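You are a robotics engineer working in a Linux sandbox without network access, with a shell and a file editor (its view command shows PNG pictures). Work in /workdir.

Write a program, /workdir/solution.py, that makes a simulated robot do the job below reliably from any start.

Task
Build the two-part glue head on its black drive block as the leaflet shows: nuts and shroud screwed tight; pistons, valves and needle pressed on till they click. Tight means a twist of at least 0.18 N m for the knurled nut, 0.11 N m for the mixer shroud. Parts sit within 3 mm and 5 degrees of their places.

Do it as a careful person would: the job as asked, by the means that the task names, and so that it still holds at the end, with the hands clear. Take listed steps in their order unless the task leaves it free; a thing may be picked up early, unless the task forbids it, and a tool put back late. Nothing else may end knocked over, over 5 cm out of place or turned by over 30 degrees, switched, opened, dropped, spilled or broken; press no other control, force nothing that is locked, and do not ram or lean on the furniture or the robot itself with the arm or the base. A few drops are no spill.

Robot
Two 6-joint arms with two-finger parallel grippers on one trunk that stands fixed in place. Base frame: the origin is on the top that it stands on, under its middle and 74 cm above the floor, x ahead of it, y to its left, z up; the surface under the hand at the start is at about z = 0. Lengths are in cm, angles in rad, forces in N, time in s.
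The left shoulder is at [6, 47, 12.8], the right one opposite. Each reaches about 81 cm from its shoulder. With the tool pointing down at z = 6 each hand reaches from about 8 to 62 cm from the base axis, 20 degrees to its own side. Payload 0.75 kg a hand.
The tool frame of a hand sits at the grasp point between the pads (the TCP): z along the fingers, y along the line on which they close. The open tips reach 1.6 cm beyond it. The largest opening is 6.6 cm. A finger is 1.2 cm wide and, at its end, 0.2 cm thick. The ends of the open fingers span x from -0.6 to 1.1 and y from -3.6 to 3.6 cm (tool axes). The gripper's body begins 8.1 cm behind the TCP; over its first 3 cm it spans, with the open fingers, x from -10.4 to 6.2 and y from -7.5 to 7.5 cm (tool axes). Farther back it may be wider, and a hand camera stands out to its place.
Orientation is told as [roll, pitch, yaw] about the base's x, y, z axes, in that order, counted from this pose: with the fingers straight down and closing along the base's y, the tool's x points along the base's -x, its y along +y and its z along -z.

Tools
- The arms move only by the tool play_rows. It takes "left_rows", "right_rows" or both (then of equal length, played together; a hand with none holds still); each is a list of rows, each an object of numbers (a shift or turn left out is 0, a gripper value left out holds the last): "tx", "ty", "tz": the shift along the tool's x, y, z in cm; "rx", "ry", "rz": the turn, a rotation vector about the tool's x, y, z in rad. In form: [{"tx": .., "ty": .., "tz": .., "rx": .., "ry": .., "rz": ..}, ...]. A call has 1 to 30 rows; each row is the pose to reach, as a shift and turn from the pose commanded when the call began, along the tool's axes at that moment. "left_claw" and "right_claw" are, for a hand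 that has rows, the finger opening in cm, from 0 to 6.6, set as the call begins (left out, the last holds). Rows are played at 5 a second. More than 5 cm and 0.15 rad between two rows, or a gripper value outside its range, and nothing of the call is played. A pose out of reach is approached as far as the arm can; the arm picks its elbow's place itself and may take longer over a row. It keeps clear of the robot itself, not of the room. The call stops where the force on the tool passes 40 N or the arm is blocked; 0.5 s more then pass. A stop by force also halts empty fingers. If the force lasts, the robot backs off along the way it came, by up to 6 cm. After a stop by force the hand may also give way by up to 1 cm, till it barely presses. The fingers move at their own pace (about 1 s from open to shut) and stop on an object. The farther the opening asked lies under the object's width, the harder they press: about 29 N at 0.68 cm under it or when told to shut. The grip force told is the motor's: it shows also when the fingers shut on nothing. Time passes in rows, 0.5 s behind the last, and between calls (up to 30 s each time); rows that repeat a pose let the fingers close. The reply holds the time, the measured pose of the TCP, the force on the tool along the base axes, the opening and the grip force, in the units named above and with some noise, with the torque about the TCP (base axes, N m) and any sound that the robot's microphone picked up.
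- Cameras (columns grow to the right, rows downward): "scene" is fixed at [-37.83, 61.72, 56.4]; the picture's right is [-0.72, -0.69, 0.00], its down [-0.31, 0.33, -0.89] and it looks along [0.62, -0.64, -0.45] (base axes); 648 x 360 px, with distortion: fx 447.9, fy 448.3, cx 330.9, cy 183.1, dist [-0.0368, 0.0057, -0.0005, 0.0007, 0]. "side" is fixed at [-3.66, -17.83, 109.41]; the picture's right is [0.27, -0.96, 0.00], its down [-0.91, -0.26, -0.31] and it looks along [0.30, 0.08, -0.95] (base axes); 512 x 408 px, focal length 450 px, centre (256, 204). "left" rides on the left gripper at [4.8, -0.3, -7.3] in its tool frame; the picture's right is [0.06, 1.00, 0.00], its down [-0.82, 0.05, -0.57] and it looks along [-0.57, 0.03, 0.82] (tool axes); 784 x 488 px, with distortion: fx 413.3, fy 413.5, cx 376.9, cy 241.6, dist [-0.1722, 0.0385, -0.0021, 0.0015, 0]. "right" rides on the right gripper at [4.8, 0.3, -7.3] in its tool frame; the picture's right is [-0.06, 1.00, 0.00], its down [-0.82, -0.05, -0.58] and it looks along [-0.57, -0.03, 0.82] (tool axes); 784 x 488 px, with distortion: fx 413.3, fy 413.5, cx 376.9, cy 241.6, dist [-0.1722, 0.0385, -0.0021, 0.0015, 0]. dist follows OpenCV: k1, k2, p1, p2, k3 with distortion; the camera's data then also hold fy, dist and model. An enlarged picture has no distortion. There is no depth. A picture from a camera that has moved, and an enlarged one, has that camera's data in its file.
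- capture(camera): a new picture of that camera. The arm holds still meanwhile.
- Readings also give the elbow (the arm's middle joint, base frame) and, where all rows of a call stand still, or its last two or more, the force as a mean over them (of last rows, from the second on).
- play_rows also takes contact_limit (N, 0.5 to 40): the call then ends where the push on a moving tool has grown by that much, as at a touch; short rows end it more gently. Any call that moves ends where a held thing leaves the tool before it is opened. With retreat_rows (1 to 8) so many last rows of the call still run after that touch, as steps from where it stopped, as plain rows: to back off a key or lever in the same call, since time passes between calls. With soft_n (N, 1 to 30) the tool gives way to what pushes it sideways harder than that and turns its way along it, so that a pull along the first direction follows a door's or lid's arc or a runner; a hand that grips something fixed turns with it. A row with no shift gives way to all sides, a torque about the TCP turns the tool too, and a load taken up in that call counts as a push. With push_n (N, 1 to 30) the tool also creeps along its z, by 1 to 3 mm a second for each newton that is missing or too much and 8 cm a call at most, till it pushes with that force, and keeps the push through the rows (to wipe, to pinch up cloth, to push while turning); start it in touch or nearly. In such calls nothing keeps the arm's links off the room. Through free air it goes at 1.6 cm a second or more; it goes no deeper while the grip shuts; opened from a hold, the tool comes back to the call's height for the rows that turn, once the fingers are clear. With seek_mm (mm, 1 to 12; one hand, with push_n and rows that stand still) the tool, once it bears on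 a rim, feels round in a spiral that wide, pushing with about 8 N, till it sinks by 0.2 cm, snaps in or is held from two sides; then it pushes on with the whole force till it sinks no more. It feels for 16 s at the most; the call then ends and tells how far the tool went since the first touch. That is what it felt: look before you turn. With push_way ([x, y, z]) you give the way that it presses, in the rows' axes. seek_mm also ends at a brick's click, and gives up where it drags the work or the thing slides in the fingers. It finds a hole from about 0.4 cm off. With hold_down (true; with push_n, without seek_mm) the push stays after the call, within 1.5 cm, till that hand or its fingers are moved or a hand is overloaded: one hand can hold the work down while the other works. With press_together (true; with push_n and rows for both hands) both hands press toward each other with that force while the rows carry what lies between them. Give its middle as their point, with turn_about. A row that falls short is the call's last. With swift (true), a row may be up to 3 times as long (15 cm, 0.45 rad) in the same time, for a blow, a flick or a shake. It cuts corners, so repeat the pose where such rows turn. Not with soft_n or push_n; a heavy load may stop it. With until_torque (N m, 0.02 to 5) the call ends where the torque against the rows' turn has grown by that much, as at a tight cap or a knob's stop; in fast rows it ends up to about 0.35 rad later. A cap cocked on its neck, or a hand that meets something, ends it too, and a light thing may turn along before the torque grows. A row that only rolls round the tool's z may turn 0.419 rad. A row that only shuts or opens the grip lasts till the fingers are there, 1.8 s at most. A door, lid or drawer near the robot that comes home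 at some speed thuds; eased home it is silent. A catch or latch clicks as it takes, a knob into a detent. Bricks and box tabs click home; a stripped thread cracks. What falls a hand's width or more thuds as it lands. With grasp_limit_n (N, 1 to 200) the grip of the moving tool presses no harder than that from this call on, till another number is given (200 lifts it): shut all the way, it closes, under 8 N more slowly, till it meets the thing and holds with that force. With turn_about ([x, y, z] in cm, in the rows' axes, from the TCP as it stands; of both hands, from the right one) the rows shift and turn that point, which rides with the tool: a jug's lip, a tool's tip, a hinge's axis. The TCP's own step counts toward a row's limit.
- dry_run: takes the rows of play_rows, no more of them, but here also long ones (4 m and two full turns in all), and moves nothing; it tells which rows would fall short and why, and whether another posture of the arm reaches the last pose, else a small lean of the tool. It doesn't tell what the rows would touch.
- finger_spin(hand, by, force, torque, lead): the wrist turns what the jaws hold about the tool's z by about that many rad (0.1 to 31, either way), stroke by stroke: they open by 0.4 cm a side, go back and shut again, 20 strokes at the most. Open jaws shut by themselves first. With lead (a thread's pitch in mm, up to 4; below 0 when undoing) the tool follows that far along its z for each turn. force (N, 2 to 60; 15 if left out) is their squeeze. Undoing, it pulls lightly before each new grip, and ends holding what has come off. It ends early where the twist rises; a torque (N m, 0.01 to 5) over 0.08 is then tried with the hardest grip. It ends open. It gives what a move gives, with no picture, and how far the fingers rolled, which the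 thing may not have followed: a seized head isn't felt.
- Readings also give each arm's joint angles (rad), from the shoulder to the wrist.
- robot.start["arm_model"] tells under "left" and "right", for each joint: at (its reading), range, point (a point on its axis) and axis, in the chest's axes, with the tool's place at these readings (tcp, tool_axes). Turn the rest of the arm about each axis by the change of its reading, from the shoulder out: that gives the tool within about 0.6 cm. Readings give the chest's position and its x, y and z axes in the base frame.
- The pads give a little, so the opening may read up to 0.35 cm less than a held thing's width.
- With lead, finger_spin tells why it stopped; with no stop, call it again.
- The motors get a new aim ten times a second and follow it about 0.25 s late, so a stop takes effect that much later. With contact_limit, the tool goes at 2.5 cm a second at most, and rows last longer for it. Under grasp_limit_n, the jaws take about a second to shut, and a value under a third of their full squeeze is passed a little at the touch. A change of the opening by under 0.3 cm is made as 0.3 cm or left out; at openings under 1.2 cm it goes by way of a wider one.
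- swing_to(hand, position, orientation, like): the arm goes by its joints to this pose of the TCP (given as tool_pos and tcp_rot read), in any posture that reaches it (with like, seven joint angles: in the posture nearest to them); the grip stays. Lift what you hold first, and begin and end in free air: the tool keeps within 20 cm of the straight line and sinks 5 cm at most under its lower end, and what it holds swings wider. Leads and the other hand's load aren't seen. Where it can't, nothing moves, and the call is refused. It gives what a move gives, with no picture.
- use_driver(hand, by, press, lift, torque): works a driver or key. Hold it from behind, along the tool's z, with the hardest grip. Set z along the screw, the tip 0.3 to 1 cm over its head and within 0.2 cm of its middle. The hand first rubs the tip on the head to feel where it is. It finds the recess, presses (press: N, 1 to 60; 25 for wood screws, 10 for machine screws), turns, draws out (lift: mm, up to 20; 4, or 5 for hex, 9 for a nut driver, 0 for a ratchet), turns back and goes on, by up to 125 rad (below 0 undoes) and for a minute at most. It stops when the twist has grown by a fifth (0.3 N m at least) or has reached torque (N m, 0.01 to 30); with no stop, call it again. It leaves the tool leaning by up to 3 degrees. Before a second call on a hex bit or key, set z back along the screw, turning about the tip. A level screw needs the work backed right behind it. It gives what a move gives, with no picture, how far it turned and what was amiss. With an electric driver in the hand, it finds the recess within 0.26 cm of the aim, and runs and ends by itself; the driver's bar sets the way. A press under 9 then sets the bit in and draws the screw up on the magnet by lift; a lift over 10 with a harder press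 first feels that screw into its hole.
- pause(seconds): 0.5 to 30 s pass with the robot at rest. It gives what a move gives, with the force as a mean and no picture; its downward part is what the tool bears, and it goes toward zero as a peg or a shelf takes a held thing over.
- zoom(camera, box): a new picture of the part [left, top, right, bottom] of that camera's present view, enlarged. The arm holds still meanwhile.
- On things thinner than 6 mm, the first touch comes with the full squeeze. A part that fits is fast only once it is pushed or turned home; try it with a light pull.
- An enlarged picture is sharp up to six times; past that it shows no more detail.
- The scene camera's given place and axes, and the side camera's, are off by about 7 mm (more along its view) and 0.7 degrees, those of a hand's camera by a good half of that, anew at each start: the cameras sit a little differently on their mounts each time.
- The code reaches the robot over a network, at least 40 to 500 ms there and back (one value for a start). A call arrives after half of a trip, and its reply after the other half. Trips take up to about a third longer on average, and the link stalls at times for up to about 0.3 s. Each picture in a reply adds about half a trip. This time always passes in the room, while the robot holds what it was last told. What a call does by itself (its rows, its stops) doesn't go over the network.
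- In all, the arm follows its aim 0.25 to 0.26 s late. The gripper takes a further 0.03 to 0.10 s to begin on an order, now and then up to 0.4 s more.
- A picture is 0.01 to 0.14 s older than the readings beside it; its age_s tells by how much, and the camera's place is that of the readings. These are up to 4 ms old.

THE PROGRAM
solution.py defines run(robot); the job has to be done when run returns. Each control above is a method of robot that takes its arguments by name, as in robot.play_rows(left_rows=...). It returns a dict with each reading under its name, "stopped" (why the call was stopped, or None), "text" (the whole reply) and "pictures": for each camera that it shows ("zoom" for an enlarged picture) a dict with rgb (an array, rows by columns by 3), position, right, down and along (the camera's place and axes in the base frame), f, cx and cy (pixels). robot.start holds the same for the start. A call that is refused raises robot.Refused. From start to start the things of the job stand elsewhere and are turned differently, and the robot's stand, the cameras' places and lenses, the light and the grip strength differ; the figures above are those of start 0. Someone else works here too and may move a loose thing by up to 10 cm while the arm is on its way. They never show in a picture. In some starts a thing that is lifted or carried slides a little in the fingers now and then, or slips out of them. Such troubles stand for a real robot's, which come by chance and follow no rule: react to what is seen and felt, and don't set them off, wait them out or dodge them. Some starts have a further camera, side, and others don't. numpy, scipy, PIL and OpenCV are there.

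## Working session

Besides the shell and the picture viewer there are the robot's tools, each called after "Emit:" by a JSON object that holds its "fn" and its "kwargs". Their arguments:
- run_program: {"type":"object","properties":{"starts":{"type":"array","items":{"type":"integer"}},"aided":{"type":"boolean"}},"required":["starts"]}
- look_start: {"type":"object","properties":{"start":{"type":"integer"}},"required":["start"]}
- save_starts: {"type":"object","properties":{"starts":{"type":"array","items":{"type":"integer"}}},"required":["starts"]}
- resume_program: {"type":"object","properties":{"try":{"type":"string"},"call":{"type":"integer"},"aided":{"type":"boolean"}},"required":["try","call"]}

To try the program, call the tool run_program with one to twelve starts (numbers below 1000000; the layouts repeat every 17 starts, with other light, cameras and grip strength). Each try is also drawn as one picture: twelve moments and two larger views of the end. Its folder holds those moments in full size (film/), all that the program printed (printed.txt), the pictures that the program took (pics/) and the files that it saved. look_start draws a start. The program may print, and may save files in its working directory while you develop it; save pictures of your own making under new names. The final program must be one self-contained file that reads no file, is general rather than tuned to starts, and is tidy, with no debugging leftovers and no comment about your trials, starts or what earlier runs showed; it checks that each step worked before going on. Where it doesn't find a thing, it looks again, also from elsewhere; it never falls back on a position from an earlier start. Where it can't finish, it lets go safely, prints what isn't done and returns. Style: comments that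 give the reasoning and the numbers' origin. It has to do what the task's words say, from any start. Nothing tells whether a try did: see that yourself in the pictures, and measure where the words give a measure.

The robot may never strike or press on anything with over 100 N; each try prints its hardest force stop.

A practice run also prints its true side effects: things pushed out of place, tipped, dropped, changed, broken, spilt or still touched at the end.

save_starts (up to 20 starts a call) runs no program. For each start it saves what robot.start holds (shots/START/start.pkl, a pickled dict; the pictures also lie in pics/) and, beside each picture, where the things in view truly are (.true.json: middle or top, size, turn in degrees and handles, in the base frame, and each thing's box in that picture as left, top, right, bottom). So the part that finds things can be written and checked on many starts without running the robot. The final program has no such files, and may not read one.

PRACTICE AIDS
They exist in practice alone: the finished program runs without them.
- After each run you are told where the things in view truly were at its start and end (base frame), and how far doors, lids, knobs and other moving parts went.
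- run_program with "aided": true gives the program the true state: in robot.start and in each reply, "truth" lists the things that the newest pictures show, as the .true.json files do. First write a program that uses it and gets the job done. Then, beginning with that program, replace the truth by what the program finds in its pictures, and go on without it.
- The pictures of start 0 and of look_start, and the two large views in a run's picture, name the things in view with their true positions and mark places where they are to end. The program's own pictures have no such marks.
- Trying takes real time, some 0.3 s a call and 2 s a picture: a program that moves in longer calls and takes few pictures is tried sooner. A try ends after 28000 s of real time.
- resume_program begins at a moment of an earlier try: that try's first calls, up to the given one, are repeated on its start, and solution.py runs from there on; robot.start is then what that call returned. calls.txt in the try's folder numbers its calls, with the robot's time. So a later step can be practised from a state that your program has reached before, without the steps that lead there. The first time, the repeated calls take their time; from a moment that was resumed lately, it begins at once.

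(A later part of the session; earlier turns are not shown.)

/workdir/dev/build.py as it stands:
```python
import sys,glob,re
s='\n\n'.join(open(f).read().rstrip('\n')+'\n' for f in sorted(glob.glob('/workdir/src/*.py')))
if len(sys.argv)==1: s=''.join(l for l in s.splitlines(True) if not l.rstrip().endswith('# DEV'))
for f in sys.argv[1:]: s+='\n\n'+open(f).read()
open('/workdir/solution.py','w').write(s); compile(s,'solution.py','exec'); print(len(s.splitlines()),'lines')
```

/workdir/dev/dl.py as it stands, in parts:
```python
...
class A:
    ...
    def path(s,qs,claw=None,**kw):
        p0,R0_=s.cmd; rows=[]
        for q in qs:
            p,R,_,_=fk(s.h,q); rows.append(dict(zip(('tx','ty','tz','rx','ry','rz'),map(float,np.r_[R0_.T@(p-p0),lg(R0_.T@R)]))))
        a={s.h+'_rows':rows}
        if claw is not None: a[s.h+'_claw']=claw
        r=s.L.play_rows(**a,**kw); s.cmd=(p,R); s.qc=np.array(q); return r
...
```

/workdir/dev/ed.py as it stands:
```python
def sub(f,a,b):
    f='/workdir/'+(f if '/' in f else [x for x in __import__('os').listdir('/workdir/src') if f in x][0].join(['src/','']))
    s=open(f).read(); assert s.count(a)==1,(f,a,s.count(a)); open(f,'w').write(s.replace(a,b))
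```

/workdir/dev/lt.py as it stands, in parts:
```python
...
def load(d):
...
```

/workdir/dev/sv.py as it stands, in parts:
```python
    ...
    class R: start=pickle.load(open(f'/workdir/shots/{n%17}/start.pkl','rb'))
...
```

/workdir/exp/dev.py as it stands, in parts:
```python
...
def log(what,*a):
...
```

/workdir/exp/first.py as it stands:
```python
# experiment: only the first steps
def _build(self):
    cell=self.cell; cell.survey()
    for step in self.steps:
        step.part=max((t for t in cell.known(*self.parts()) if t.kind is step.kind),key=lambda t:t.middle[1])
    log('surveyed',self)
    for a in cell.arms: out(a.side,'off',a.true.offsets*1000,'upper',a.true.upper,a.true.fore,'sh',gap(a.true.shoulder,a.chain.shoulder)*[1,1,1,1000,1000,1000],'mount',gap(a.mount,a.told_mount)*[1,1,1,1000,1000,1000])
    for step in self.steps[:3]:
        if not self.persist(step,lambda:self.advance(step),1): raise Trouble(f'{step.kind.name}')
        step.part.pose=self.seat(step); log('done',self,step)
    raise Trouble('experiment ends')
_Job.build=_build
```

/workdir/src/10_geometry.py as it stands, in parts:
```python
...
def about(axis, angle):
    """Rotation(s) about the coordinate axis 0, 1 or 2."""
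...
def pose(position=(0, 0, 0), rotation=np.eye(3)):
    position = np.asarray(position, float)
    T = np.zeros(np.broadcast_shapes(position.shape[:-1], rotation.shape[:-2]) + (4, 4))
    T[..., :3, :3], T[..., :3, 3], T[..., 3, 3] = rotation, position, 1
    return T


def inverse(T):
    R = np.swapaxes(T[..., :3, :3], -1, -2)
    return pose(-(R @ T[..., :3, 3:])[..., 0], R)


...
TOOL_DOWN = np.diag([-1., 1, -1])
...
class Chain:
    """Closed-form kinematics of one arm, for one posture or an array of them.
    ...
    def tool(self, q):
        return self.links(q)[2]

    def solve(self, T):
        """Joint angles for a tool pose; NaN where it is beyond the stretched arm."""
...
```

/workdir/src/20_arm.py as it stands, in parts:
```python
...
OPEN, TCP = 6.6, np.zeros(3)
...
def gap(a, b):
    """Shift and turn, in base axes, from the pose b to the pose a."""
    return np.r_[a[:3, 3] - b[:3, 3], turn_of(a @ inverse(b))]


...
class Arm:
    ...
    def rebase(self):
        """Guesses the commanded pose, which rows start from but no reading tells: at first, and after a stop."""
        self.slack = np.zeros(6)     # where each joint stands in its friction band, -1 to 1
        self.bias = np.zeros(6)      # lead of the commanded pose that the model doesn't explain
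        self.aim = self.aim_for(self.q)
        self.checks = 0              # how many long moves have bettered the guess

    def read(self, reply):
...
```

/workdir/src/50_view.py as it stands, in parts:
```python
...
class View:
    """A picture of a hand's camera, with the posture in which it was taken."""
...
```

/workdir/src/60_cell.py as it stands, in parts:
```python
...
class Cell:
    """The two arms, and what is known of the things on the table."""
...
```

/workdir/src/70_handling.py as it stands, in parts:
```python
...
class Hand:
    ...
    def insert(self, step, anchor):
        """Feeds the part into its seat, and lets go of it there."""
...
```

```bash
cd /workdir; cat src/10_geometry.py; cat start0/pics/000_left.json; python3 -c "
import pickle
for n in (0,137,60,107):
    s=pickle.load(open(f'shots/{n}/start.pkl','rb'))
    for side in ('left','right'):
        p=s['pictures'][side]; print(n,side,{k:v for k,v in p.items() if k!='rgb'}); print(s[side+'_tool_pos'],s[side+'_tcp_rot'],s[side+'_joint angles'])
    print(s['text'][:200] if 'text' in s else None)
"
```

```text
# ---------------------------------------------------------------- geometry

def unit(v):
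    v = np.asarray(v, float)
    return v / (np.linalg.norm(v, axis=-1, keepdims=True) + 1e-12)


def turn(vector):
    """Rotation matrix of a rotation vector."""
    return Rotation.from_rotvec(np.asarray(vector, float)).as_matrix()


def turn_of(matrix):
    """Rotation vector of a rotation matrix or a pose."""
    return Rotation.from_matrix(matrix[..., :3, :3]).as_rotvec()


def about(axis, angle):
    """Rotation(s) about the coordinate axis 0, 1 or 2."""
    c, s = np.cos(angle), np.sin(angle)
    i, j = (axis + 1) % 3, (axis + 2) % 3
    R = np.zeros(np.shape(angle) + (3, 3))
    R[..., axis, axis] = 1
    R[..., i, i], R[..., j, j], R[..., j, i], R[..., i, j] = c, c, s, -s
    return R


def pose(position=(0, 0, 0), rotation=np.eye(3)):
    position = np.asarray(position, float)
    T = np.zeros(np.broadcast_shapes(position.shape[:-1], rotation.shape[:-2]) + (4, 4))
    T[..., :3, :3], T[..., :3, 3], T[..., 3, 3] = rotation, position, 1
    return T


def inverse(T):
    R = np.swapaxes(T[..., :3, :3], -1, -2)
    return pose(-(R @ T[..., :3, 3:])[..., 0], R)


def carry(T, points):
    """Points of the frame T, told in T's parent frame."""
    return np.asarray(points) @ np.swapaxes(T[..., :3, :3], -1, -2) + (
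        T[..., None, :3, 3] if T.ndim > 2 else T[:3, 3])


def shifted(T, by):
    return pose(by) @ T


def swung(T, point, angle):
    """The pose T turned about the vertical through a point of its own."""
    pivot = carry(T, point)
    return pose(pivot, about(2, angle)) @ shifted(T, -pivot)


def heading_of(direction):
    return np.arctan2(direction[1], direction[0])


def scattered(points, count, taken):
    """Indices of points that each lie as far as can be from those taken before."""
    distance, chosen = np.linalg.norm(points[:, None] - taken, axis=2).min(1), []
    for _ in range(count):
        chosen.append(distance.argmax())
        distance = np.minimum(distance, np.linalg.norm(points - points[chosen[-1]], axis=1))
    return chosen


# ---------------------------------------------------------------- kinematics
# Sizes and axes are those of robot.start["arm_model"].  The left arm mirrors the right one.

TOOL_DOWN = np.diag([-1., 1, -1])
UPPER_ARM, FOREARM, HAND = np.array([6., 0, 30]), 30., 19.98
# The waist may only turn from -1.14 to 1.34 before the arm meets its own stand.  The wrist is kept
# bent one way, off the straight posture where rows would leave its two roll joints undecided.
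WAIST_STOP = 1.336
JOINT_LOW = np.array([-1.05, -1.2, .45, -2.4, .2, -2.95])
JOINT_HIGH = np.array([1.325, 1.15, 2.95, 2.4, 2.12, 2.95])


class Chain:
    """Closed-form kinematics of one arm, for one posture or an array of them.

    errors: how the arm differs from its model: in its six joint readings, in the lengths of upper arm
    and forearm, and by a shift and a turn of the shoulder.
    """

    def __init__(self, side, errors=np.zeros(14)):
        self.mirror = -1 if side == 'left' else 1
        self.offsets, self.upper, self.fore = errors[:6], UPPER_ARM + Z * errors[6], FOREARM + errors[7]
        self.shoulder = pose([6, -47 * self.mirror, 12.8] + errors[8:11], turn(errors[11:]))

    def links(self, q):
        """Elbow, wrist and tool pose."""
        q = np.moveaxis(q + self.offsets, -1, 0)
        R = self.shoulder[:3, :3] @ about(2, self.mirror * q[0]) @ about(1, q[1])
        elbow = self.shoulder[:3, 3] + R @ self.upper
        R = R @ about(1, q[2])
        wrist = elbow + R[..., 2] * self.fore
        R = R @ about(2, self.mirror * q[3]) @ about(1, q[4]) @ about(2, self.mirror * q[5])
        return elbow, wrist, pose(wrist + R[..., 2] * HAND, R)

    def tool(self, q):
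        return self.links(q)[2]

    def solve(self, T):
        """Joint angles for a tool pose; NaN where it is beyond the stretched arm."""
        T = inverse(self.shoulder) @ T
        upper, fore, bend = np.linalg.norm(self.upper), self.fore, np.arctan2(self.upper[0], self.upper[2])
        x, y, z = np.moveaxis(T[..., :3, 3] - T[..., :3, 2] * HAND, -1, 0)
        waist, out = np.arctan2(y, x), np.hypot(x, y)
        span = np.hypot(out, z)
        with np.errstate(invalid='ignore'):
            lift = np.arctan2(out, z) - bend - np.arccos((upper ** 2 + span ** 2 - fore ** 2) / (2 * upper * span))
            elbow = np.pi + bend - np.arccos((upper ** 2 + fore ** 2 - span ** 2) / (2 * upper * fore))
        M = np.swapaxes(about(2, waist) @ about(1, lift + elbow), -1, -2) @ T[..., :3, :3]
        return np.stack([self.mirror * waist, lift, elbow,
                         self.mirror * np.arctan2(M[..., 1, 2], M[..., 0, 2]),
                         np.arccos(np.clip(M[..., 2, 2], -1, 1)),
                         self.mirror * np.arctan2(M[..., 2, 1], -M[..., 2, 0])], -1) - self.offsets

    def jacobian(self, q):
        """Shift of the TCP and turn of the tool, in base axes, for each joint."""
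        T, moved = self.tool(q), self.tool(q + 1e-5 * np.eye(6))
        return np.c_[moved[:, :3, 3] - T[:3, 3], turn_of(moved @ inverse(T))].T / 1e-5


def joint_room(q):
    """How far a posture is from the nearest joint limit; negative outside or out of reach."""
    return np.nan_to_num(np.minimum(q - JOINT_LOW, JOINT_HIGH - q).min(-1), nan=-1.)
{"position": [26.18, 36.33, 33.77], "right": [-0.0567, 0.9983, 0.0066], "down": [0.8222, 0.0429, 0.5675], "along": [0.5663, 0.0376, -0.8233], "f": 413.3, "cx": 376.9, "cy": 241.6, "fy": 413.5, "dist": [-0.1722, 0.0385, -0.0021, 0.0015, 0], "model": "radial", "age_s": 0.115}0 left {'position': array([26.18, 36.33, 33.77]), 'right': array([-0.0567,  0.9983,  0.0066]), 'down': array([0.8222, 0.0429, 0.5675]), 'along': array([ 0.5663,  0.0376, -0.8233]), 'f': 413.3, 'cx': 376.9, 'cy': 241.6, 'fy': 413.5, 'dist': array([-0.1722,  0.0385, -0.0021,  0.0015,  0.    ]), 'model': 'radial', 'age_s': 0.115}
[30.83, 36.72, 26.39] [0.005, 0.008, -0.002] [0.394, -0.286, 0.0, 1.754, -0.002, 1.686, 0.391]
0 right {'position': array([ 25.39, -46.74,  39.87]), 'right': array([ 0.058 ,  0.9983, -0.0029]), 'down': array([ 0.8235, -0.0461,  0.5654]), 'along': array([ 0.5644, -0.0352, -0.8248]), 'f': 413.3, 'cx': 376.9, 'cy': 241.6, 'fy': 413.5, 'dist': array([-0.1722,  0.0385, -0.0021,  0.0015,  0.    ]), 'model': 'radial', 'age_s': 0.119}
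[30.07, -47.04, 32.49] [-0.002, 0.013, 0.002] [0.0, -0.333, 0.0, 1.587, -0.003, 1.901, -0.003]
clock: 0.0
left_tool_pos: [30.83, 36.72, 26.39]
left_tcp_rot: [0.005, 0.008, -0.002]
left_contact_force: [0.4, -0.1, -0.8]
left_torque: [0.02, -0.02, 0.03]
left_opening: 6.6
left_grip_force: 0.1
left_
137 left {'position': array([22.79, 43.26, 36.01]), 'right': array([-0.0589,  0.9982,  0.0043]), 'down': array([0.8231, 0.0461, 0.5659]), 'along': array([ 0.5647,  0.0369, -0.8245]), 'f': 413.3, 'cx': 376.9, 'cy': 241.6, 'fy': 413.5, 'dist': array([-0.1722,  0.0385, -0.0021,  0.0015,  0.    ]), 'model': 'radial', 'age_s': 0.104}
[27.93, 43.6, 28.89] [0.003, 0.011, 0.0] [0.155, -0.424, 0.0, 1.785, -0.002, 1.792, 0.154]
137 right {'position': array([ 25.42, -46.72,  39.86]), 'right': array([ 0.0568,  0.9984, -0.0024]), 'down': array([ 0.8234, -0.0455,  0.5656]), 'along': array([ 0.5645, -0.0341, -0.8247]), 'f': 413.3, 'cx': 376.9, 'cy': 241.6, 'fy': 413.5, 'dist': array([-0.1722,  0.0385, -0.0021,  0.0015,  0.    ]), 'model': 'radial', 'age_s': 0.081}
[30.08, -46.98, 32.49] [-0.002, 0.012, 0.003] [0.002, -0.333, 0.0, 1.587, -0.002, 1.901, -0.003]
clock: 0.0
left_tool_pos: [27.93, 43.6, 28.89]
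left_tcp_rot: [0.003, 0.011, 0.0]
left_contact_force: [1.0, 0.6, 0.1]
left_torque: [0.0, 0.03, 0.0]
left_opening: 6.59
left_grip_force: 0.1
left_joint an
60 left {'position': array([21.54, 11.43, 36.25]), 'right': array([-0.0547,  0.9984,  0.0142]), 'down': array([0.8208, 0.0369, 0.57  ]), 'along': array([ 0.5686,  0.0428, -0.8215]), 'f': 413.3, 'cx': 376.9, 'cy': 241.6, 'fy': 413.5, 'dist': array([-0.1722,  0.0385, -0.0021,  0.0015,  0.    ]), 'model': 'radial', 'age_s': 0.041}
[26.36, 11.84, 28.89] [0.014, 0.007, -0.005] [1.045, 0.206, 0.0, 1.098, 0.0, 1.854, 1.04]
60 right {'position': array([ 26.95, -14.8 ,  33.48]), 'right': array([ 0.0549,  0.9984, -0.0119]), 'down': array([ 0.8219, -0.0384,  0.5683]), 'along': array([ 0.5669, -0.041 , -0.8227]), 'f': 413.3, 'cx': 376.9, 'cy': 241.6, 'fy': 413.5, 'dist': array([-0.1722,  0.0385, -0.0021,  0.0015,  0.    ]), 'model': 'radial', 'age_s': 0.039}
[31.83, -15.15, 26.24] [-0.012, 0.009, 0.003] [0.888, 0.199, 0.0, 1.199, 0.0, 1.759, 0.883]
clock: 0.0
left_tool_pos: [26.36, 11.84, 28.89]
left_tcp_rot: [0.014, 0.007, -0.005]
left_contact_force: [0.9, -0.4, -0.2]
left_torque: [0.01, 0.02, 0.02]
left_opening: 6.6
left_grip_force: 0.2
left_j
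107 left {'position': array([26.35, 45.26, 41.48]), 'right': array([-0.0608,  0.9982,  0.0029]), 'down': array([0.8245, 0.0486, 0.5639]), 'along': array([ 0.5627,  0.0368, -0.8259]), 'f': 413.3, 'cx': 376.9, 'cy': 241.6, 'fy': 413.5, 'dist': array([-0.1722,  0.0385, -0.0021,  0.0015,  0.    ]), 'model': 'radial', 'age_s': 0.034}
[31.1, 45.6, 34.07] [0.002, 0.012, 0.0] [0.056, -0.281, 0.0, 1.484, 0.0, 1.951, 0.056]
107 right {'position': array([ 25.41, -46.75,  39.87]), 'right': array([ 0.0615,  0.9981, -0.0011]), 'down': array([ 0.8237, -0.05  ,  0.5647]), 'along': array([ 0.5636, -0.0356, -0.8253]), 'f': 413.3, 'cx': 376.9, 'cy': 241.6, 'fy': 413.5, 'dist': array([-0.1722,  0.0385, -0.0021,  0.0015,  0.    ]), 'model': 'radial', 'age_s': 0.03}
[30.08, -47.07, 32.5] [0.0, 0.011, -0.002] [-0.002, -0.333, 0.0, 1.587, 0.0, 1.901, 0.0]
clock: 0.0
left_tool_pos: [31.1, 45.6, 34.07]
left_tcp_rot: [0.002, 0.012, 0.0]
left_contact_force: [0.6, 0.8, -0.1]
left_torque: [-0.01, -0.05, 0.03]
left_opening: 6.61
left_grip_force: 0.1
left_join
```

```bash
cd /workdir; export OMP_NUM_THREADS=1; cat > dev/tmount4.py <<'E'
from ev import *
np.set_printoptions(precision=3)
mad=lambda A:1.48*np.median(abs(A-np.median(A,0)),0)
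for d in ('049_start137','044_start107','045_start123','043_start30','035_start59','036_start60','041_start97'):
    E,calls=pickle.load(open('/workdir/runs/'+d+'/events.pkl','rb'))
    for side in('left','right'):
        ch=Chain(side); G=[]
        for name,k,r in calls:
            if f'{side}_rows' in k and f'{side}_tool_pos' in r:
                q=np.delete(np.array(r[f'{side}_joint angles'],float),2)
                told=pose(r[f'{side}_tool_pos'],Rotation.from_euler('xyz',r[f'{side}_tcp_rot']).as_matrix()@TOOL_DOWN)
                G.append(gap(told,ch.tool(q))*[1,1,1,1e3,1e3,1e3])
        G=np.array(G); print(d,side,len(G),'told-FK med',np.median(G,0),'mad',mad(G))
for n in (137,107,30,59,60,97,0):
    try: s=pickle.load(open(f'/workdir/shots/{n}/start.pkl','rb'))
    except Exception: continue
    print(n,s['chest position'],[ (side,s['arm_model'][side]['joints'][0] if 'joints' in s['arm_model'][side] else s['arm_model'][side]) for side in ('left',)] if n==137 else '')
E
cd dev; python3 tmount4.py
```

```text
049_start137 left 86 told-FK med [-0.013  0.032  0.018 -0.4   -0.152  0.633] mad [0.029 0.031 0.031 1.047 0.757 0.999]
049_start137 right 60 told-FK med [-0.013 -0.019  0.022  0.321 -0.396 -0.927] mad [0.024 0.025 0.045 1.14  0.907 1.307]
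044_start107 left 367 told-FK med [-0.019  0.033  0.023 -0.119 -0.291  0.654] mad [0.027 0.027 0.032 1.251 0.995 0.974]
044_start107 right 156 told-FK med [-0.011 -0.033  0.024  0.032 -0.256 -0.83 ] mad [0.03  0.025 0.038 1.217 1.047 1.052]
045_start123 left 176 told-FK med [-0.009  0.032  0.029 -0.315 -0.257  0.823] mad [0.034 0.024 0.039 1.132 0.762 1.109]
045_start123 right 362 told-FK med [-0.02  -0.03   0.022  0.179  0.101 -0.699] mad [0.031 0.023 0.032 1.339 0.965 1.14 ]
043_start30 left 214 told-FK med [-0.016  0.034  0.023  0.131 -0.315  0.705] mad [0.029 0.02  0.033 1.218 1.047 1.091]
043_start30 right 160 told-FK med [-0.023 -0.029  0.019  0.075 -0.019 -0.782] mad [0.028 0.027 0.035 1.237 1.092 1.   ]
035_start59 left 261 told-FK med [-0.018  0.032  0.017  0.267 -0.176  0.774] mad [0.032 0.028 0.035 1.462 1.095 1.027]
035_start59 right 215 told-FK med [-0.026 -0.033  0.014 -0.006  0.314 -0.741] mad [0.03  0.027 0.029 1.118 1.269 1.127]
036_start60 left 225 told-FK med [-0.017  0.037  0.021 -0.147 -0.198  0.774] mad [0.032 0.03  0.038 1.265 0.889 1.071]
036_start60 right 251 told-FK med [-0.018 -0.031  0.02  -0.034 -0.19  -0.709] mad [0.031 0.024 0.03  1.208 1.18  1.242]
041_start97 left 252 told-FK med [-0.014  0.031  0.02  -0.315 -0.28   0.535] mad [0.027 0.026 0.035 1.314 1.067 0.999]
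041_start97 right 251 told-FK med [-0.012 -0.035  0.021 -0.106 -0.184 -0.574] mad [0.028 0.027 0.034 1.121 1.058 1.128]
137 [0.0, 0.01, 12.82] [('left', {'at': [0.15499, -0.42412, 0.0, 1.78477, -0.00157, 1.79315, 0.15341], 'range': [[-3.05433, 3.05433], [-1.81514, 1.22173], [0.0, 0.0], [0.03491, 3.10669], [-3.05433, 3.05433], [-1.8326, 2.19911], [-3.05433, 3.05433]], 'point': [[6.0, 47.0, -4.8], [6.0, 47.0, 0.0], [6.0, 47.0, 0.0], [-0.84, 48.07, 29.8], [18.49, 45.05, 33.97], [28.15, 43.54, 36.06], [28.03, 43.58, 25.58]], 'axis': [[0.0, 0.0, -1.0], [0.1543, 0.988, 0.0], [0.0, 0.0, 0.0], [0.1543, 0.988, 0.0], [-0.9663, 0.1509, -0.2086], [0.154, 0.9881, 0.0015], [0.0117, -0.0034, 0.9999]], 'slides': [False, False, False, False, False, False, False], 'tcp': [27.93, 43.61, 16.08], 'tool_axes': [[-0.9999, 0.0003, 0.0109], [0.0003, 1.0, 0.0034], [-0.0109, 0.0034, -0.9999]]})]
107 [-0.0, 0.01, 12.8] 
30 [-0.0, 0.01, 12.8] 
59 [0.0, 0.0, 12.81] 
60 [0.0, -0.0, 12.8] 
0 [-0.01, 0.01, 12.79] 
```

```bash
cd /workdir; export OMP_NUM_THREADS=1; cat > dev/tmount5.py <<'E'
from ev import *
np.set_printoptions(precision=3)
from scipy.optimize import least_squares
res=[]; par=[]; late=[]
for d in sorted(glob.glob('/workdir/runs/04[13459]*')+glob.glob('/workdir/runs/03[2356]*')):
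    try: E,calls=pickle.load(open(d+'/events.pkl','rb'))
    except Exception: continue
    o=[]
    for side in('left','right'):
        ch=Chain(side); P=[e for e in E if e[0]=='picture' and e[1]['side']==side]
        if len(P)<15: o.append(np.full(9,np.nan)); continue
        q=np.array([e[1]['q'] for e in P]); D=np.array([e[2] for e in P]); R=ch.tool(q)[:,:3,:3]
        f=lambda x:np.c_[D[:,:3]-x[:3]-R@x[3:6],20*(D[:,3:]-R@x[6:9])]
        x=least_squares(lambda x:np.r_[f(x).ravel(),.05*x[:6]],np.zeros(9),loss='soft_l1',f_scale=.04).x
        r=f(x); res.append(np.c_[np.linalg.norm(r[:,:3],axis=1),np.linalg.norm(r[:,3:],axis=1)*50]); late+= [i>=13 for i in range(len(P))]; o.append(x*[1,1,1,1,1,1,1e3,1e3,1e3])
    par.append((d.split('/')[-1],*o))
res=np.concatenate(res); late=np.array(late)
print('survey',np.percentile(res[~late],[50,90,99,100],axis=0).T); print('late',np.percentile(res[late],[50,90,99,100],axis=0).T)
A=np.array([np.r_[p[1],p[2]] for p in par]); print('sd',np.nanstd(A,0)); print('mean',np.nanmean(A,0))
np.set_printoptions(precision=2)
for p in par:
    if np.nanmax(abs(np.r_[p[1][:6],p[2][:6]]))>.11: print(*p)
E
cd dev; python3 tmount5.py
```

```text
survey [[ 0.05   0.09   0.144  0.214]
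 [ 2.511  4.884  7.878 10.933]]
late [[ 0.041  0.083  0.143  0.334]
 [ 1.744  3.629  6.633 12.502]]
sd [0.064 0.064 0.02  0.04  0.006 0.041 0.445 0.492 0.872 0.013 0.014 0.014 0.027 0.005 0.023 0.428 0.396 0.811]
mean [-0.014  0.013  0.042 -0.012 -0.005  0.036  0.058 -0.196 -0.434  0.003 -0.012  0.013 -0.009  0.008  0.019 -0.019 -0.223  0.494]
035_start59 [ 0.02 -0.05  0.03 -0.1   0.    0.14  0.2  -0.16 -1.19] [-0.01  0.    0.01 -0.02  0.01  0.01  0.17 -0.34 -0.5 ]
035_start60 [-0.08 -0.02  0.06 -0.01  0.    0.04 -0.05  0.25 -1.19] [ 0.01  0.    0.06  0.15  0.03  0.17 -0.57  0.34  0.1 ]
035_start61 [-0.12 -0.02  0.04 -0.01  0.01  0.02  1.03 -0.01 -2.14] [ 0.01 -0.01  0.01 -0.02  0.01  0.02 -0.14  0.09 -1.06]
035_start64 [-0.06 -0.04  0.03 -0.11 -0.    0.17  0.18 -0.14  0.21] [-0.    0.01 -0.   -0.01  0.    0.01 -0.53  0.27  0.82]
035_start67 [ 0.03  0.12  0.11 -0.03 -0.    0.09  0.58 -0.28 -1.18] [-0.   -0.03  0.02 -0.02  0.01  0.02  0.35 -0.44 -0.  ]
036_start60 [-0.1  -0.02  0.04 -0.01 -0.    0.03 -0.01 -0.04 -0.73] [ 0.01  0.   -0.    0.16  0.02  0.13 -0.45 -0.17  0.21]
041_start97 [ 0.12 -0.01  0.06 -0.02 -0.    0.03 -0.15 -1.6  -0.3 ] [-0.   -0.02  0.   -0.01  0.01  0.02  0.32 -0.84  1.41]
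041_start99 [ 0.05  0.11  0.02 -0.01 -0.    0.01 -0.46 -0.18 -0.89] [-0.01 -0.01 -0.01 -0.02  0.01 -0.   -0.   -0.55  0.65]
043_start97 [ 0.12 -0.    0.06 -0.02 -0.02  0.03 -0.48 -1.67 -0.25] [-0.   -0.02  0.02 -0.01  0.02  0.03  0.34 -0.48  1.23]
044_start109 [ 0.04  0.12  0.05 -0.01 -0.    0.04 -0.7   0.52 -0.79] [-0.   -0.02  0.01 -0.01  0.01  0.01 -0.69 -0.56 -0.24]
044_start110 [-0.01  0.11  0.04 -0.02 -0.01  0.02 -0.39 -0.44  1.85] [-0.   -0.02  0.02 -0.01  0.    0.02 -0.06  0.15  2.42]
045_start119 [-0.05  0.11  0.06 -0.02 -0.01  0.04  0.08 -0.12 -0.45] [ 0.   -0.03  0.01 -0.02  0.01  0.01 -0.22 -0.18  0.54]
045_start123 [-0.12  0.02  0.06 -0.02  0.    0.04  0.06 -0.35  0.07] [ 0.01 -0.02 -0.   -0.01  0.    0.01 -0.38 -0.37  0.98]
049_start137 [-0.1  -0.01  0.09  0.33 -0.03  0.33  0.35  0.37  0.13] [ 0.02 -0.01  0.03 -0.02  0.02  0.03 -0.96 -0.15  0.82]
```

```bash
cd /workdir; grep -n "\.reply\|told_mount\|\.picture(" src/*.py; cat src/70_handling.py; cat dev/ed.py; cat dev/ev.py
```

```text
src/20_arm.py:27:        self.told_mount = self.mount = pose([4.79, .28 * self.chain.mirror, -7.31], about(2, .06 * self.chain.mirror)
src/20_arm.py:51:        self.reply = reply
src/20_arm.py:112:            if self.reply.get('stopped') or 'out of reach' in self.reply['text']:
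src/20_arm.py:256:        if self.reply.get('stopped'):
src/20_arm.py:258:        return not self.reply.get('stopped')
src/50_view.py:14:        self.q = arm.chain.solve(pose(picture['position'], axes.as_matrix()) @ inverse(arm.told_mount))
src/58_calibrate.py:25:            arm.true, arm.mount = Chain(arm.side, errors[:14]), arm.told_mount @ pose(errors[14:17], turn(errors[17:]))
src/60_cell.py:79:        return self.picture(arm)
src/70_handling.py:47:        view = cell.picture(arm)
src/70_handling.py:92:            view = self.cell.picture(arm)
src/75_screwing.py:50:    fit = on_seat(cell, part, [cell.picture(arm)])
src/80_job.py:127:        views = [cell.picture(min(cell.arms, key=lambda arm: np.linalg.norm(arm.tool()[:3, 3] - part.middle)))]
# ---------------------------------------------------------------- handling a part

HOVER = 1.3   # how high a part's foot stops over its seat's mouth while it is measured
# Snaps take about 12 N, and from about 17 N on a part slides between the pads.
GRIP_BEARS = 14.5


class Lost(Trouble):
    """A part is not where it was thought to be."""


def widest(arm, room, tool, width):
    """The opening that leaves most room on both sides of the fingers at this tool pose."""
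    openings = np.minimum(width + np.array([SPARE, 1.2, 2.]), OPEN)
    clear = room.clearance(arm, np.tile(arm.solve(tool), (3, 1)), openings)
    return openings[np.argmax(np.minimum(clear, (openings - width) / 2) + 1e-3 * openings)]


def lookout(arm, room, above, part, opening):
    """A posture at or behind the pose above a part, from which the camera has the part well in its picture."""
    for back in 0, 2, 4, 7:
        tool = above @ pose(-back * Z)
        _, y, z = carry(inverse(tool @ arm.mount), part.middle)
        q = arm.solve(tool)
        if abs(y / z) < .36 and joint_room(q) > 0 and (not back or room.clearance(arm, q, opening)[0] > .5):
            return q
    return arm.solve(above)


class Hand:
    """One arm at work on one part, from taking it to letting it go."""

    def __init__(self, cell, part, plan):
        self.cell, self.part, self.plan, self.arm = cell, part, plan, plan.arm
        self.held = None   # the part's pose in the tool's frame
        self.width = 0.    # the opening with the part between the pads
        self.misses = 0    # how often it has been brought to its seat without finding the way in
        self.room = cell.room(part)

    def take(self):
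        """Takes a last look at the part, grips and lifts it.  Tells False if the plan no longer fits its place."""
        cell, arm, part, plan = self.cell, self.arm, self.part, self.plan
        tool = plan.start @ plan.grasp.pose
        opening = widest(arm, self.room, tool, plan.grasp.width)
        cell.park(cell.other(arm))
        cell.travel(arm, lookout(arm, self.room, way_up(tool, plan.lift)[-1], part, opening), opening)
        view = cell.picture(arm)
        fit = examine(part, view, cell.known(part))
        log('before', part, fit, view)  # DEV
        if fit.quality < .35:
            raise Lost('it is not where it was')
        moved, part.pose = fit.pose @ inverse(part.pose), fit.pose
        plan.start, before, tool = moved @ plan.start, tool, moved @ tool
        way = way_up(tool, plan.lift)
        if (np.linalg.norm(gap(tool, before) * np.repeat([1, 3], 3)) > .8
                or joint_room(arm.solve(np.array([tool, *way]))).min() < -.01):
            return False
        for waypoint in way[:-1]:
            arm.slide(waypoint)
        if not arm.arrive(tool):
            self.let_go(opening, plan.lift)
            raise Lost('the fingers did not get round it')
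        held = inverse(arm.tool()) @ plan.start
        if plan.grasp.makeshift and is_lying(plan.start):   # the pads square it up; it is laid down that much turned
            between = heading_of(arm.tool()[:3, 1]) - heading_of(plan.start[:3, 2])
            askew = (between + np.pi / 4) % (np.pi / 2) - np.pi / 4
            start, plan.goal = (swung(where, Z * plan.grasp.hold, askew) for where in (plan.start, plan.goal))
            held = inverse(arm.tool()) @ start
        arm.grip(0, 5, grasp_limit_n=200)
        log('gripped', part, arm, tool)  # DEV
        least = .8 if plan.grasp.makeshift else plan.grasp.width - .45
        if not least < arm.opening < plan.grasp.width + .2:
            self.let_go(opening, plan.lift)
            raise Lost('the fingers did not shut on it')
        # Shutting has drawn it to the middle between the pads.
        self.held, self.width = shifted(held, -Y * carry(held, Z * plan.grasp.hold)[1]), arm.opening
        for waypoint in way:
            arm.slide(waypoint, 2)
        return True

    def holds(self):
        return self.held is not None and self.arm.opening > min(self.width - .3, .5 * self.width)

    def bring(self, where, height):
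        """Carries the part to above a place, and sees there how it now sits in the fingers.  Gives the view."""
        arm = self.arm
        for more in 0, 6:   # a tie rod may stand between the camera and the part
            above = shifted(where @ inverse(self.held), Z * (height + more))
            self.cell.travel(arm, arm.reach_for([above])[0], holding=(self.part, self.held))
            if not self.holds():
                raise Lost('it slipped out of the fingers')
            view = self.cell.picture(arm)
            fit = self.in_fingers(view)
            if fit.quality > (.2 if self.part.kind is MIXER else .38):   # the mixer's edges are faint
                self.held = inverse(view.tool) @ fit.pose
                return view
        raise Trouble('it is not seen in the fingers')

    def in_fingers(self, view):
        """Fits the held part.  Between the pads it can shift, and swivel about the line on which they close."""
        kind, where = self.part.kind, view.tool @ self.held
        pinch = pose(carry(where, Z * self.plan.grasp.hold), view.tool[:3, :3])
        best = near = Fit(Thing(kind, where), [view], pinch, [.15, .05, .1, .015, .02, .015], starts=32)
        needed = near.quality + .04
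        for swivel in 0, .55, -.55:
            guess = Thing(kind, pinch @ pose(rotation=about(1, swivel)) @ inverse(pinch) @ where)
            wide = Fit(guess, [view], pinch, [.35, .05, .45, .015, .22, .015], starts=128)
            # A freer fit gains by chance, the more the farther it strays, and by turning edges out of sight.
            strayed = np.linalg.norm(gap(wide.pose, near.pose).reshape(2, 3), axis=1) @ [.15, .25]
            worth = wide.quality * min(wide.amount / (near.amount + 1e-9) + .1, 1) - min(strayed, .1)
            if worth > needed:
                best, needed = wide, worth
        log('in hand', self.part, best, view)  # DEV
        return best

    def tool_for(self, where):
        """The tool pose that puts the part at a place."""
        tool = where @ inverse(self.held)
        q = self.arm.solve(tool)
        if joint_room(q) < -.03 or self.room.clearance(self.arm, q, self.arm.opening)[0] < -.35:
            raise Trouble('it has slid too far in the fingers')
        return tool

    def let_go(self, opening, rise):
        arm, self.held = self.arm, None
        arm.relax()
        arm.grip(opening, 3)
        for waypoint in way_up(arm.tool(), rise):
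            arm.slide(waypoint, 2)

    def leave(self, where, rise):
        """Lets go of the part, which is to stay at this place."""
        self.part.pose = where
        self.let_go(widest(self.arm, self.room, self.arm.tool(), self.plan.grasp.width), rise)

    def set_down(self, where, rise):
        """Puts the part on the table.  If the hand can't make up for how it has slid, it rights itself there."""
        self.bring(where, 2.)
        try:
            tool = self.tool_for(where)
        except Trouble:
            tool = where @ self.plan.grasp.pose
            tool = shifted(tool, -Z * min(carry(tool @ self.held, self.part.kind.rims[:, 0])[:, 2].min(), 0))
        self.arm.creep(tool, .1, self.held[:3, 3])
        self.leave(where, rise)

    def put_back(self):
        """Returns the part to where it was taken from, by feel, as it isn't known just how it is held."""
        arm, where, lift = self.arm, self.plan.start, self.plan.lift
        tool = where @ self.plan.grasp.pose
        *low, high = way_up(tool, lift)
        try:
            self.cell.travel(arm, arm.solve(high), holding=(self.part, self.held))
            for waypoint in low:
                arm.slide(waypoint)
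        except Trouble:   # then onto whatever is below
            tool = shifted(arm.tool(), Z * (tool - arm.tool())[2, 3])
            where = tool @ self.held
        height = (arm.tool() - tool)[2, 3]
        try:
            while height > .25 and arm.bearing() < TOUCH:
                height = max(height - .5, 0)
                arm.slide(shifted(tool, Z * height))
        finally:
            self.leave(where, lift)

    def aim(self, step, anchor):
        """Brings the part near its seat, and gives the seat as measured by an anchor in the same picture."""
        part, seat = self.part, self.plan.goal
        sight = (seat @ self.plan.grasp.pose @ self.arm.mount)[:3, 2]
        ahead = unit(sight * [1, 1, 0])
        if part.kind is NEEDLE and sight[2] > -.3:
            # A camera that looks level sees only the top of the build, and needs to stand low and back for that.
            # So far from the postures that were calibrated, the arm is up to 5 mm off.
            view = self.bring(shifted(seat, -2.5 * ahead), step.entry + .3)
            anchor, others, play = Thing(NOZZLE, shifted(seat, -NOZZLE_BELOW_NEEDLE * Z)), [], .25
        else:
            view = self.bring(seat, step.entry + HOVER)
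            others, play = self.cell.known(part), .1
        others.append(Thing(part.kind, view.tool @ self.held))
        fit = Fit(anchor, [view], view.pose, [play, play, .1, .004, .004, .004], others, starts=64)
        log('anchor', anchor, fit, view)  # DEV
        if fit.quality > GOOD_FIT - .1:
            seat = fit.pose @ inverse(anchor.pose) @ seat
        # After two misses the measurement is in doubt, most of all along the line of sight.
        return shifted(seat, ahead * .16 * (0, 0, 1, -1)[self.misses % 4])

    def insert(self, step, anchor):
        """Feeds the part into its seat, and lets go of it there."""
        arm, part = self.arm, self.part
        goal, foot = self.tool_for(self.aim(step, anchor)), self.held[:3, 3]
        self.misses += 1
        arm.clicked = False
        arm.creep(shifted(goal, Z * (step.entry + .25)), .04, foot)
        for depth in -.03, .2:
            if arm.bearing() < TOUCH:
                arm.nudge(shifted(goal, Z * (step.entry - depth)), foot)
            log('entry', part, arm, goal, foot)  # DEV

        def height():
            return -arm.miss(goal, foot)[2]

        def mind_drift():
            drift = np.hypot(*arm.miss(goal, foot)[:2]) * (step.clicks and not arm.clicked)
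            # At 1.5 mm of drift a valve leans by 5 degrees: it wedges, and buckles if pressed on.
            if part.kind.fussy and drift > .15 + .1 * (height() < .3):
                self.misses -= 1
                raise Trouble('it leans in its hole')
            if drift > .3:
                raise Trouble('it slides off its seat')

        # A soft arm that is sent 6 mm on presses with a few newtons only, if the part stands on a rim.
        for level in np.linspace(max(step.entry - .6, step.rest), step.rest, 1 + int(step.entry / 2)):
            arm.follow(arm.line(shifted(goal, Z * level), .38), .4, free=False)
            log('down', part, arm, goal, foot)  # DEV
            if height() > level + .3 and not arm.clicked:
                if step.clicks or arm.bearing() < 7 or height() < step.entry - .15:   # or it would tip off the rim
                    arm.press(8, goal, foot)
                log('shove', part, arm, goal, foot)  # DEV
                if height() > max(level + .3, step.entry - .25) and not arm.clicked:
                    raise Trouble('it did not go in')
        for force in step.forces:
            mind_drift()
            if step.clicks:
                over = arm.clicked or height() < -.2 or arm.bearing() > GRIP_BEARS
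            else:
                over = height() < step.rest + .12
            if over:
                break
            arm.press(force, goal, foot)
            log('press %d' % force, part, arm, goal, foot)  # DEV
        if not (arm.clicked or (step.stays and height() < step.stays if step.clicks else height() < step.rest + .3)):
            raise Trouble('it did not go home')
        try:
            self.leave(shifted(self.plan.goal, Z * (.4 if step.clicks else step.rest)), self.plan.rise)
        finally:
            part.home = step.clicks and arm.clicked
def sub(f,a,b):
    f='/workdir/'+(f if '/' in f else [x for x in __import__('os').listdir('/workdir/src') if f in x][0].join(['src/','']))
    s=open(f).read(); assert s.count(a)==1,(f,a,s.count(a)); open(f,'w').write(s.replace(a,b))
"""offline access to a run's events and pictures"""
from sv import *
import os
KINDS.update({k.name:k for k in(BLOCK,POST,STAND)}); KINDS['stand of an arm']=STAND
class Run:
    def __init__(s,name):
        s.d=glob.glob(f'/workdir/runs/{name}')[0]; s.E,s.calls=pickle.load(open(s.d+'/events.pkl','rb'))
        fs=sorted((f for f in glob.glob(s.d+'/pics/*.png') if not os.path.basename(f).startswith('000')),key=lambda f:int(os.path.basename(f).split('_')[0]))
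        s.files=dict(zip([i+1 for i,c in enumerate(s.calls) if c[0] in('capture','zoom')],fs))
    def event(s,n,what=None): return [e for e in s.E if e[1]['n']==n and e[0]!='creep' and (what is None or e[0]==what)][-1]
    def view(s,n,cal=None):
        st=s.event(n)[1]; c=st if cal is None else [e[1] for e in s.E if e[1].get('side')==st['side'] and e[1]['n']>=cal][0]
        a=mkarms(0)[st['side']]; a.true=Chain(a.side); a.true.offsets,a.true.upper,a.true.fore,a.true.shoulder=c['true']; a.mount=c['mount']
        v=loadview(a,s.files[n],st['opening']); v.things=[Thing(KINDS[k],p) for k,p in st['things']]; v.truth=st['truth']; return v
    def show(s,n,k=1,what=None,box=None,key='pose'):
        v=s.view(n); T=[Thing(KINDS[e[2]['kind']],e[2][key]) for e in s.E if e[1]['n']==n and e[0] not in('picture','creep') and (what is None or e[0]==what)]
        im=draw(v,T,k=k); cv2.putText(im,str(n),(5,20),0,.7,(255,0,255),2)
        return im if box is None else im[int(box[1]*k):int(box[3]*k),int(box[0]*k):int(box[2]*k)]
if __name__=='__main__':
    r=Run(sys.argv[1]); mont([r.show(int(n)) for n in sys.argv[4:]],'/tmp/a.png',int(sys.argv[2]),float(sys.argv[3]))
```

```bash
cd /workdir; cp -r src /tmp/src_v3; cp -r src dev/src_v3; cat > /tmp/e.py <<'E'
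import sys; sys.path.insert(0,'/workdir/dev')
from ed import sub
sub('20_arm','''        # The camera in the tool's frame: as its pictures tell it, and as it truly sits.
        self.told_mount = self.mount = pose([4.79, .28 * self.chain.mirror, -7.31], about(2, .06 * self.chain.mirror)
                                            @ about(1, -.613) @ about(2, np.pi / 2))
        self.claw = OPEN
        self.clicked = False         # whether a part has been heard to snap home, and not to pop off again
        self.read(robot.start)
        self.rebase()
''','''        self.claw = OPEN
        self.clicked = False         # whether a part has been heard to snap home, and not to pop off again
        self.read(robot.start)
        self.rebase()
        # The camera in the tool's frame: as the robot tells it, and as it truly sits.
        picture = robot.start['pictures'][side]
        axes = Rotation.from_matrix(np.column_stack([picture[name] for name in ('right', 'down', 'along')]))
        self.told_mount = self.mount = inverse(self.tool()) @ pose(picture['position'], axes.as_matrix())
''')
sub('50_view','''        self.arm, self.opening = arm, arm.opening
        axes = Rotation.from_matrix(np.column_stack([picture[name] for name in ('right', 'down', 'along')]))
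        self.q = arm.chain.solve(pose(picture['position'], axes.as_matrix()) @ inverse(arm.told_mount))
''','''        self.arm, self.q, self.opening = arm, arm.q, arm.opening
''')
sub('60_cell','''        view = View(arm, self.robot.capture(camera=arm.side)['pictures'][arm.side])
        log('picture', arm, view)  # DEV
        arm.q = view.q
        return view
''','''        """The arm is read once it has settled: the place that comes with a picture is up to 5 mm off its readings."""
        arm.read(self.robot.pause(seconds=.5))
        view = View(arm, self.robot.capture(camera=arm.side)['pictures'][arm.side])
        log('picture', arm, view)  # DEV
        return view
''')
E
python3 /tmp/e.py
cat > exp/settle.py <<'E'
# experiment: how much the arm moves between a reply, a pause, a picture and the next pause
import copy
SET=[]
def _picture(self,arm):
    q0=arm.q.copy(); arm.read(self.robot.pause(seconds=.5))
    p=self.robot.capture(camera=arm.side)['pictures'][arm.side]
    view=View(arm,p); log('picture',arm,view)
    b=copy.copy(arm); b.read(self.robot.pause(seconds=.5))
    SET.append((arm.side,q0,arm.q.copy(),pose(p['position'],Rotation.from_matrix(np.column_stack([p[k] for k in('right','down','along')])).as_matrix()),b.q.copy(),arm.told_mount))
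    pickle.dump(SET,open('set.pkl','wb'))
    return view
Cell.picture=_picture
E
python3 dev/build.py exp/dev.py exp/first.py exp/settle.py
```

```text
2294 lines
```

Emit:
{"fn": "run_program", "kwargs": {"starts": [137,107,60], "aided": true}}

```text
start 137: the program ran to its end; ended at 348 s after 224 calls; force stops 0; side effects: none; picture: runs/051_start137/film.png
truly, at the start (base frame, cm): resin barrel middle [24.3, 27.1, 2.5], turned 97.0 degrees; hardener barrel middle [27.6, -9.9, 2.5], turned -47.0 degrees; manifold middle [36.1, 24.6, 3.0], turned -119.0 degrees; mixer tube middle [16.4, 0.7, 3.4], turned 49.0 degrees; large piston middle [37.3, 3.2, 0.9], turned 49.0 degrees; small piston middle [21.5, -24.3, 0.9], turned -148.0 degrees; knurled nut middle [13.5, 18.4, 1.1], turned 78.0 degrees; check valve middle [37.5, -28.0, 0.7], turned -54.0 degrees; knurled nut middle [13.3, -29.0, 1.1], turned -14.0 degrees; check valve middle [9.0, 2.0, 0.7], turned 77.0 degrees; mixer shroud middle [21.8, -13.3, 1.4], turned 55.0 degrees; dosing needle middle [39.3, 9.0, 0.6], turned -179.0 degrees; push fitting middle [57.1, -45.4, 1.8], turned -92.0 degrees; push fitting middle [57.1, -40.3, 1.8], turned -89.0 degrees; push fitting middle [57.1, -35.3, 1.8], turned -94.0 degrees; spare fitting bin middle [59.0, -40.0, 3.5], turned -88.0 degrees
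truly, at the end (base frame, cm): resin barrel middle [24.5, 9.1, 5.9], turned 86.0 degrees; hardener barrel middle [27.6, -9.9, 2.5], turned -47.0 degrees; manifold middle [36.1, 24.6, 3.0], turned -119.0 degrees; mixer tube middle [16.4, 0.7, 3.4], turned 49.0 degrees; large piston middle [24.5, 9.1, 5.5], turned 49.0 degrees; small piston middle [24.5, 4.9, 5.5], turned -137.0 degrees; knurled nut middle [13.5, 18.4, 1.1], turned 78.0 degrees; check valve middle [37.5, -28.0, 0.7], turned -54.0 degrees; knurled nut middle [13.3, -29.0, 1.1], turned -14.0 degrees; check valve middle [9.0, 2.0, 0.7], turned 77.0 degrees; mixer shroud middle [21.8, -13.3, 1.4], turned 55.0 degrees; dosing needle middle [39.3, 9.0, 0.6], turned -179.0 degrees; push fitting middle [57.1, -40.3, 1.8], turned -89.0 degrees; push fitting middle [57.1, -45.4, 1.8], turned -92.0 degrees; push fitting middle [57.1, -35.3, 1.8], turned -94.0 degrees; peg board middle [35.0, -14.5, 0.9], turned -90.0 degrees
Stopped: experiment ends.
Not done: hardener barrel, manifold, knurled nut, knurled nut, check valve, check valve, mixer tube, mixer shroud, dosing needle
done 3 calls 224 cpu 56

start 107: the program ran to its end; ended at 318 s after 213 calls; force stops 0; side effects: none; picture: runs/051_start107/film.png
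truly, at the start (base frame, cm): resin barrel middle [5.9, 21.3, 2.5], turned 38.0 degrees; hardener barrel middle [12.2, -18.4, 2.5], turned 14.0 degrees; manifold middle [26.8, 34.4, 3.0], turned -75.0 degrees; mixer tube middle [34.5, 27.4, 3.4], turned 147.0 degrees; large piston middle [15.5, 8.2, 0.9], turned -49.0 degrees; small piston middle [33.5, -7.2, 0.9], turned -23.0 degrees; knurled nut middle [32.7, 21.8, 1.1], turned 138.0 degrees; check valve middle [13.5, 1.0, 0.7], turned -47.0 degrees; knurled nut middle [33.2, -19.4, 1.1], turned -28.0 degrees; check valve middle [18.2, -5.7, 0.7], turned 118.0 degrees; mixer shroud middle [30.9, -28.2, 1.4], turned 23.0 degrees; dosing needle middle [35.1, 10.5, 0.6], turned 42.0 degrees; push fitting middle [57.1, -45.4, 1.8], turned -92.0 degrees; push fitting middle [57.1, -40.3, 1.8], turned -89.0 degrees; push fitting middle [57.1, -35.3, 1.8], turned -94.0 degrees; spare fitting bin middle [59.0, -40.0, 3.5], turned -88.0 degrees
truly, at the end (base frame, cm): resin barrel middle [24.5, 9.1, 5.9], turned -7.0 degrees; hardener barrel middle [12.2, -18.4, 2.5], turned 14.0 degrees; manifold middle [26.8, 34.4, 3.0], turned -75.0 degrees; mixer tube middle [34.5, 27.4, 3.4], turned 147.0 degrees; large piston middle [24.5, 9.1, 5.5], turned -98.0 degrees; small piston middle [24.5, 4.9, 5.5], turned -11.0 degrees; knurled nut middle [32.7, 21.8, 1.1], turned 138.0 degrees; check valve middle [13.5, 1.0, 0.7], turned -47.0 degrees; knurled nut middle [33.2, -19.4, 1.1], turned -28.0 degrees; check valve middle [18.2, -5.7, 0.7], turned 118.0 degrees; mixer shroud middle [30.9, -28.2, 1.4], turned 23.0 degrees; dosing needle middle [35.1, 10.5, 0.6], turned 42.0 degrees; push fitting middle [57.1, -40.3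, 1.8], turned -89.0 degrees; peg board middle [26.2, -17.1, 0.9], turned -92.0 degrees; push fitting middle [57.1, -45.4, 1.8], turned -92.0 degrees; push fitting middle [57.1, -35.3, 1.8], turned -94.0 degrees
Stopped: experiment ends.
Not done: hardener barrel, manifold, knurled nut, knurled nut, check valve, check valve, mixer tube, mixer shroud, dosing needle
done 3 calls 213 cpu 56

start 60: the program ran to its end; ended at 331 s after 224 calls; force stops 0; side effects: none; picture: runs/051_start60/film.png
truly, at the start (base frame, cm): resin barrel middle [4.5, 24.7, 2.5], turned -27.0 degrees; hardener barrel middle [29.7, 0.7, 2.5], turned 169.0 degrees; manifold middle [31.3, 11.9, 3.0], turned 73.0 degrees; mixer tube middle [16.3, -26.8, 3.4], turned 67.0 degrees; large piston middle [18.6, 25.9, 0.9], turned -33.0 degrees; small piston middle [11.5, -7.6, 0.9], turned -11.0 degrees; knurled nut middle [24.9, 24.3, 1.1], turned -56.0 degrees; check valve middle [14.9, -19.2, 0.7], turned 30.0 degrees; knurled nut middle [23.3, -18.8, 1.1], turned 132.0 degrees; check valve middle [2.0, -27.2, 0.7], turned -143.0 degrees; mixer shroud middle [22.5, -9.4, 1.7], turned -20.0 degrees; dosing needle middle [23.0, -23.3, 0.6], turned 155.0 degrees; peg board middle [30.0, -19.5, 0.9], turned -90.0 degrees; leaflet middle [50.2, -6.1, 13.3], turned -94.0 degrees; push fitting middle [52.1, -40.3, 1.8], turned -94.0 degrees; push fitting middle [55.8, -39.8, 1.8], turned -85.0 degrees
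truly, at the end (base frame, cm): resin barrel middle [19.5, 4.1, 5.9], turned -104.0 degrees; hardener barrel middle [29.7, 0.7, 2.5], turned 169.0 degrees; manifold middle [31.3, 11.9, 3.0], turned 73.0 degrees; mixer tube middle [16.3, -26.8, 3.4], turned 67.0 degrees; large piston middle [19.5, 4.1, 5.5], turned -34.0 degrees; small piston middle [19.5, -0.1, 5.5], turned -20.0 degrees; knurled nut middle [24.9, 24.3, 1.1], turned -56.0 degrees; check valve middle [14.9, -19.2, 0.7], turned 30.0 degrees; knurled nut middle [23.3, -18.8, 1.1], turned 132.0 degrees; check valve middle [2.0, -27.2, 0.7], turned -143.0 degrees; mixer shroud middle [22.5, -9.4, 1.7], turned -20.0 degrees; dosing needle middle [23.0, -23.3, 0.6], turned 155.0 degrees; push fitting middle [52.1, -40.3, 1.8], turned -94.0 degrees; push fitting middle [52.1, -45.3, 1.8], turned -89.0 degrees; push fitting middle [52.1, -50.4, 1.8], turned -92.0 degrees; peg board middle [30.0, -19.5, 0.9], turned -90.0 degrees
Setback with the small piston: it is not where it was.
Stopped: experiment ends.
Not done: hardener barrel, manifold, knurled nut, knurled nut, check valve, check valve, mixer tube, mixer shroud, dosing needle
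done 3 calls 224 cpu 53 157:it is not where it was
```

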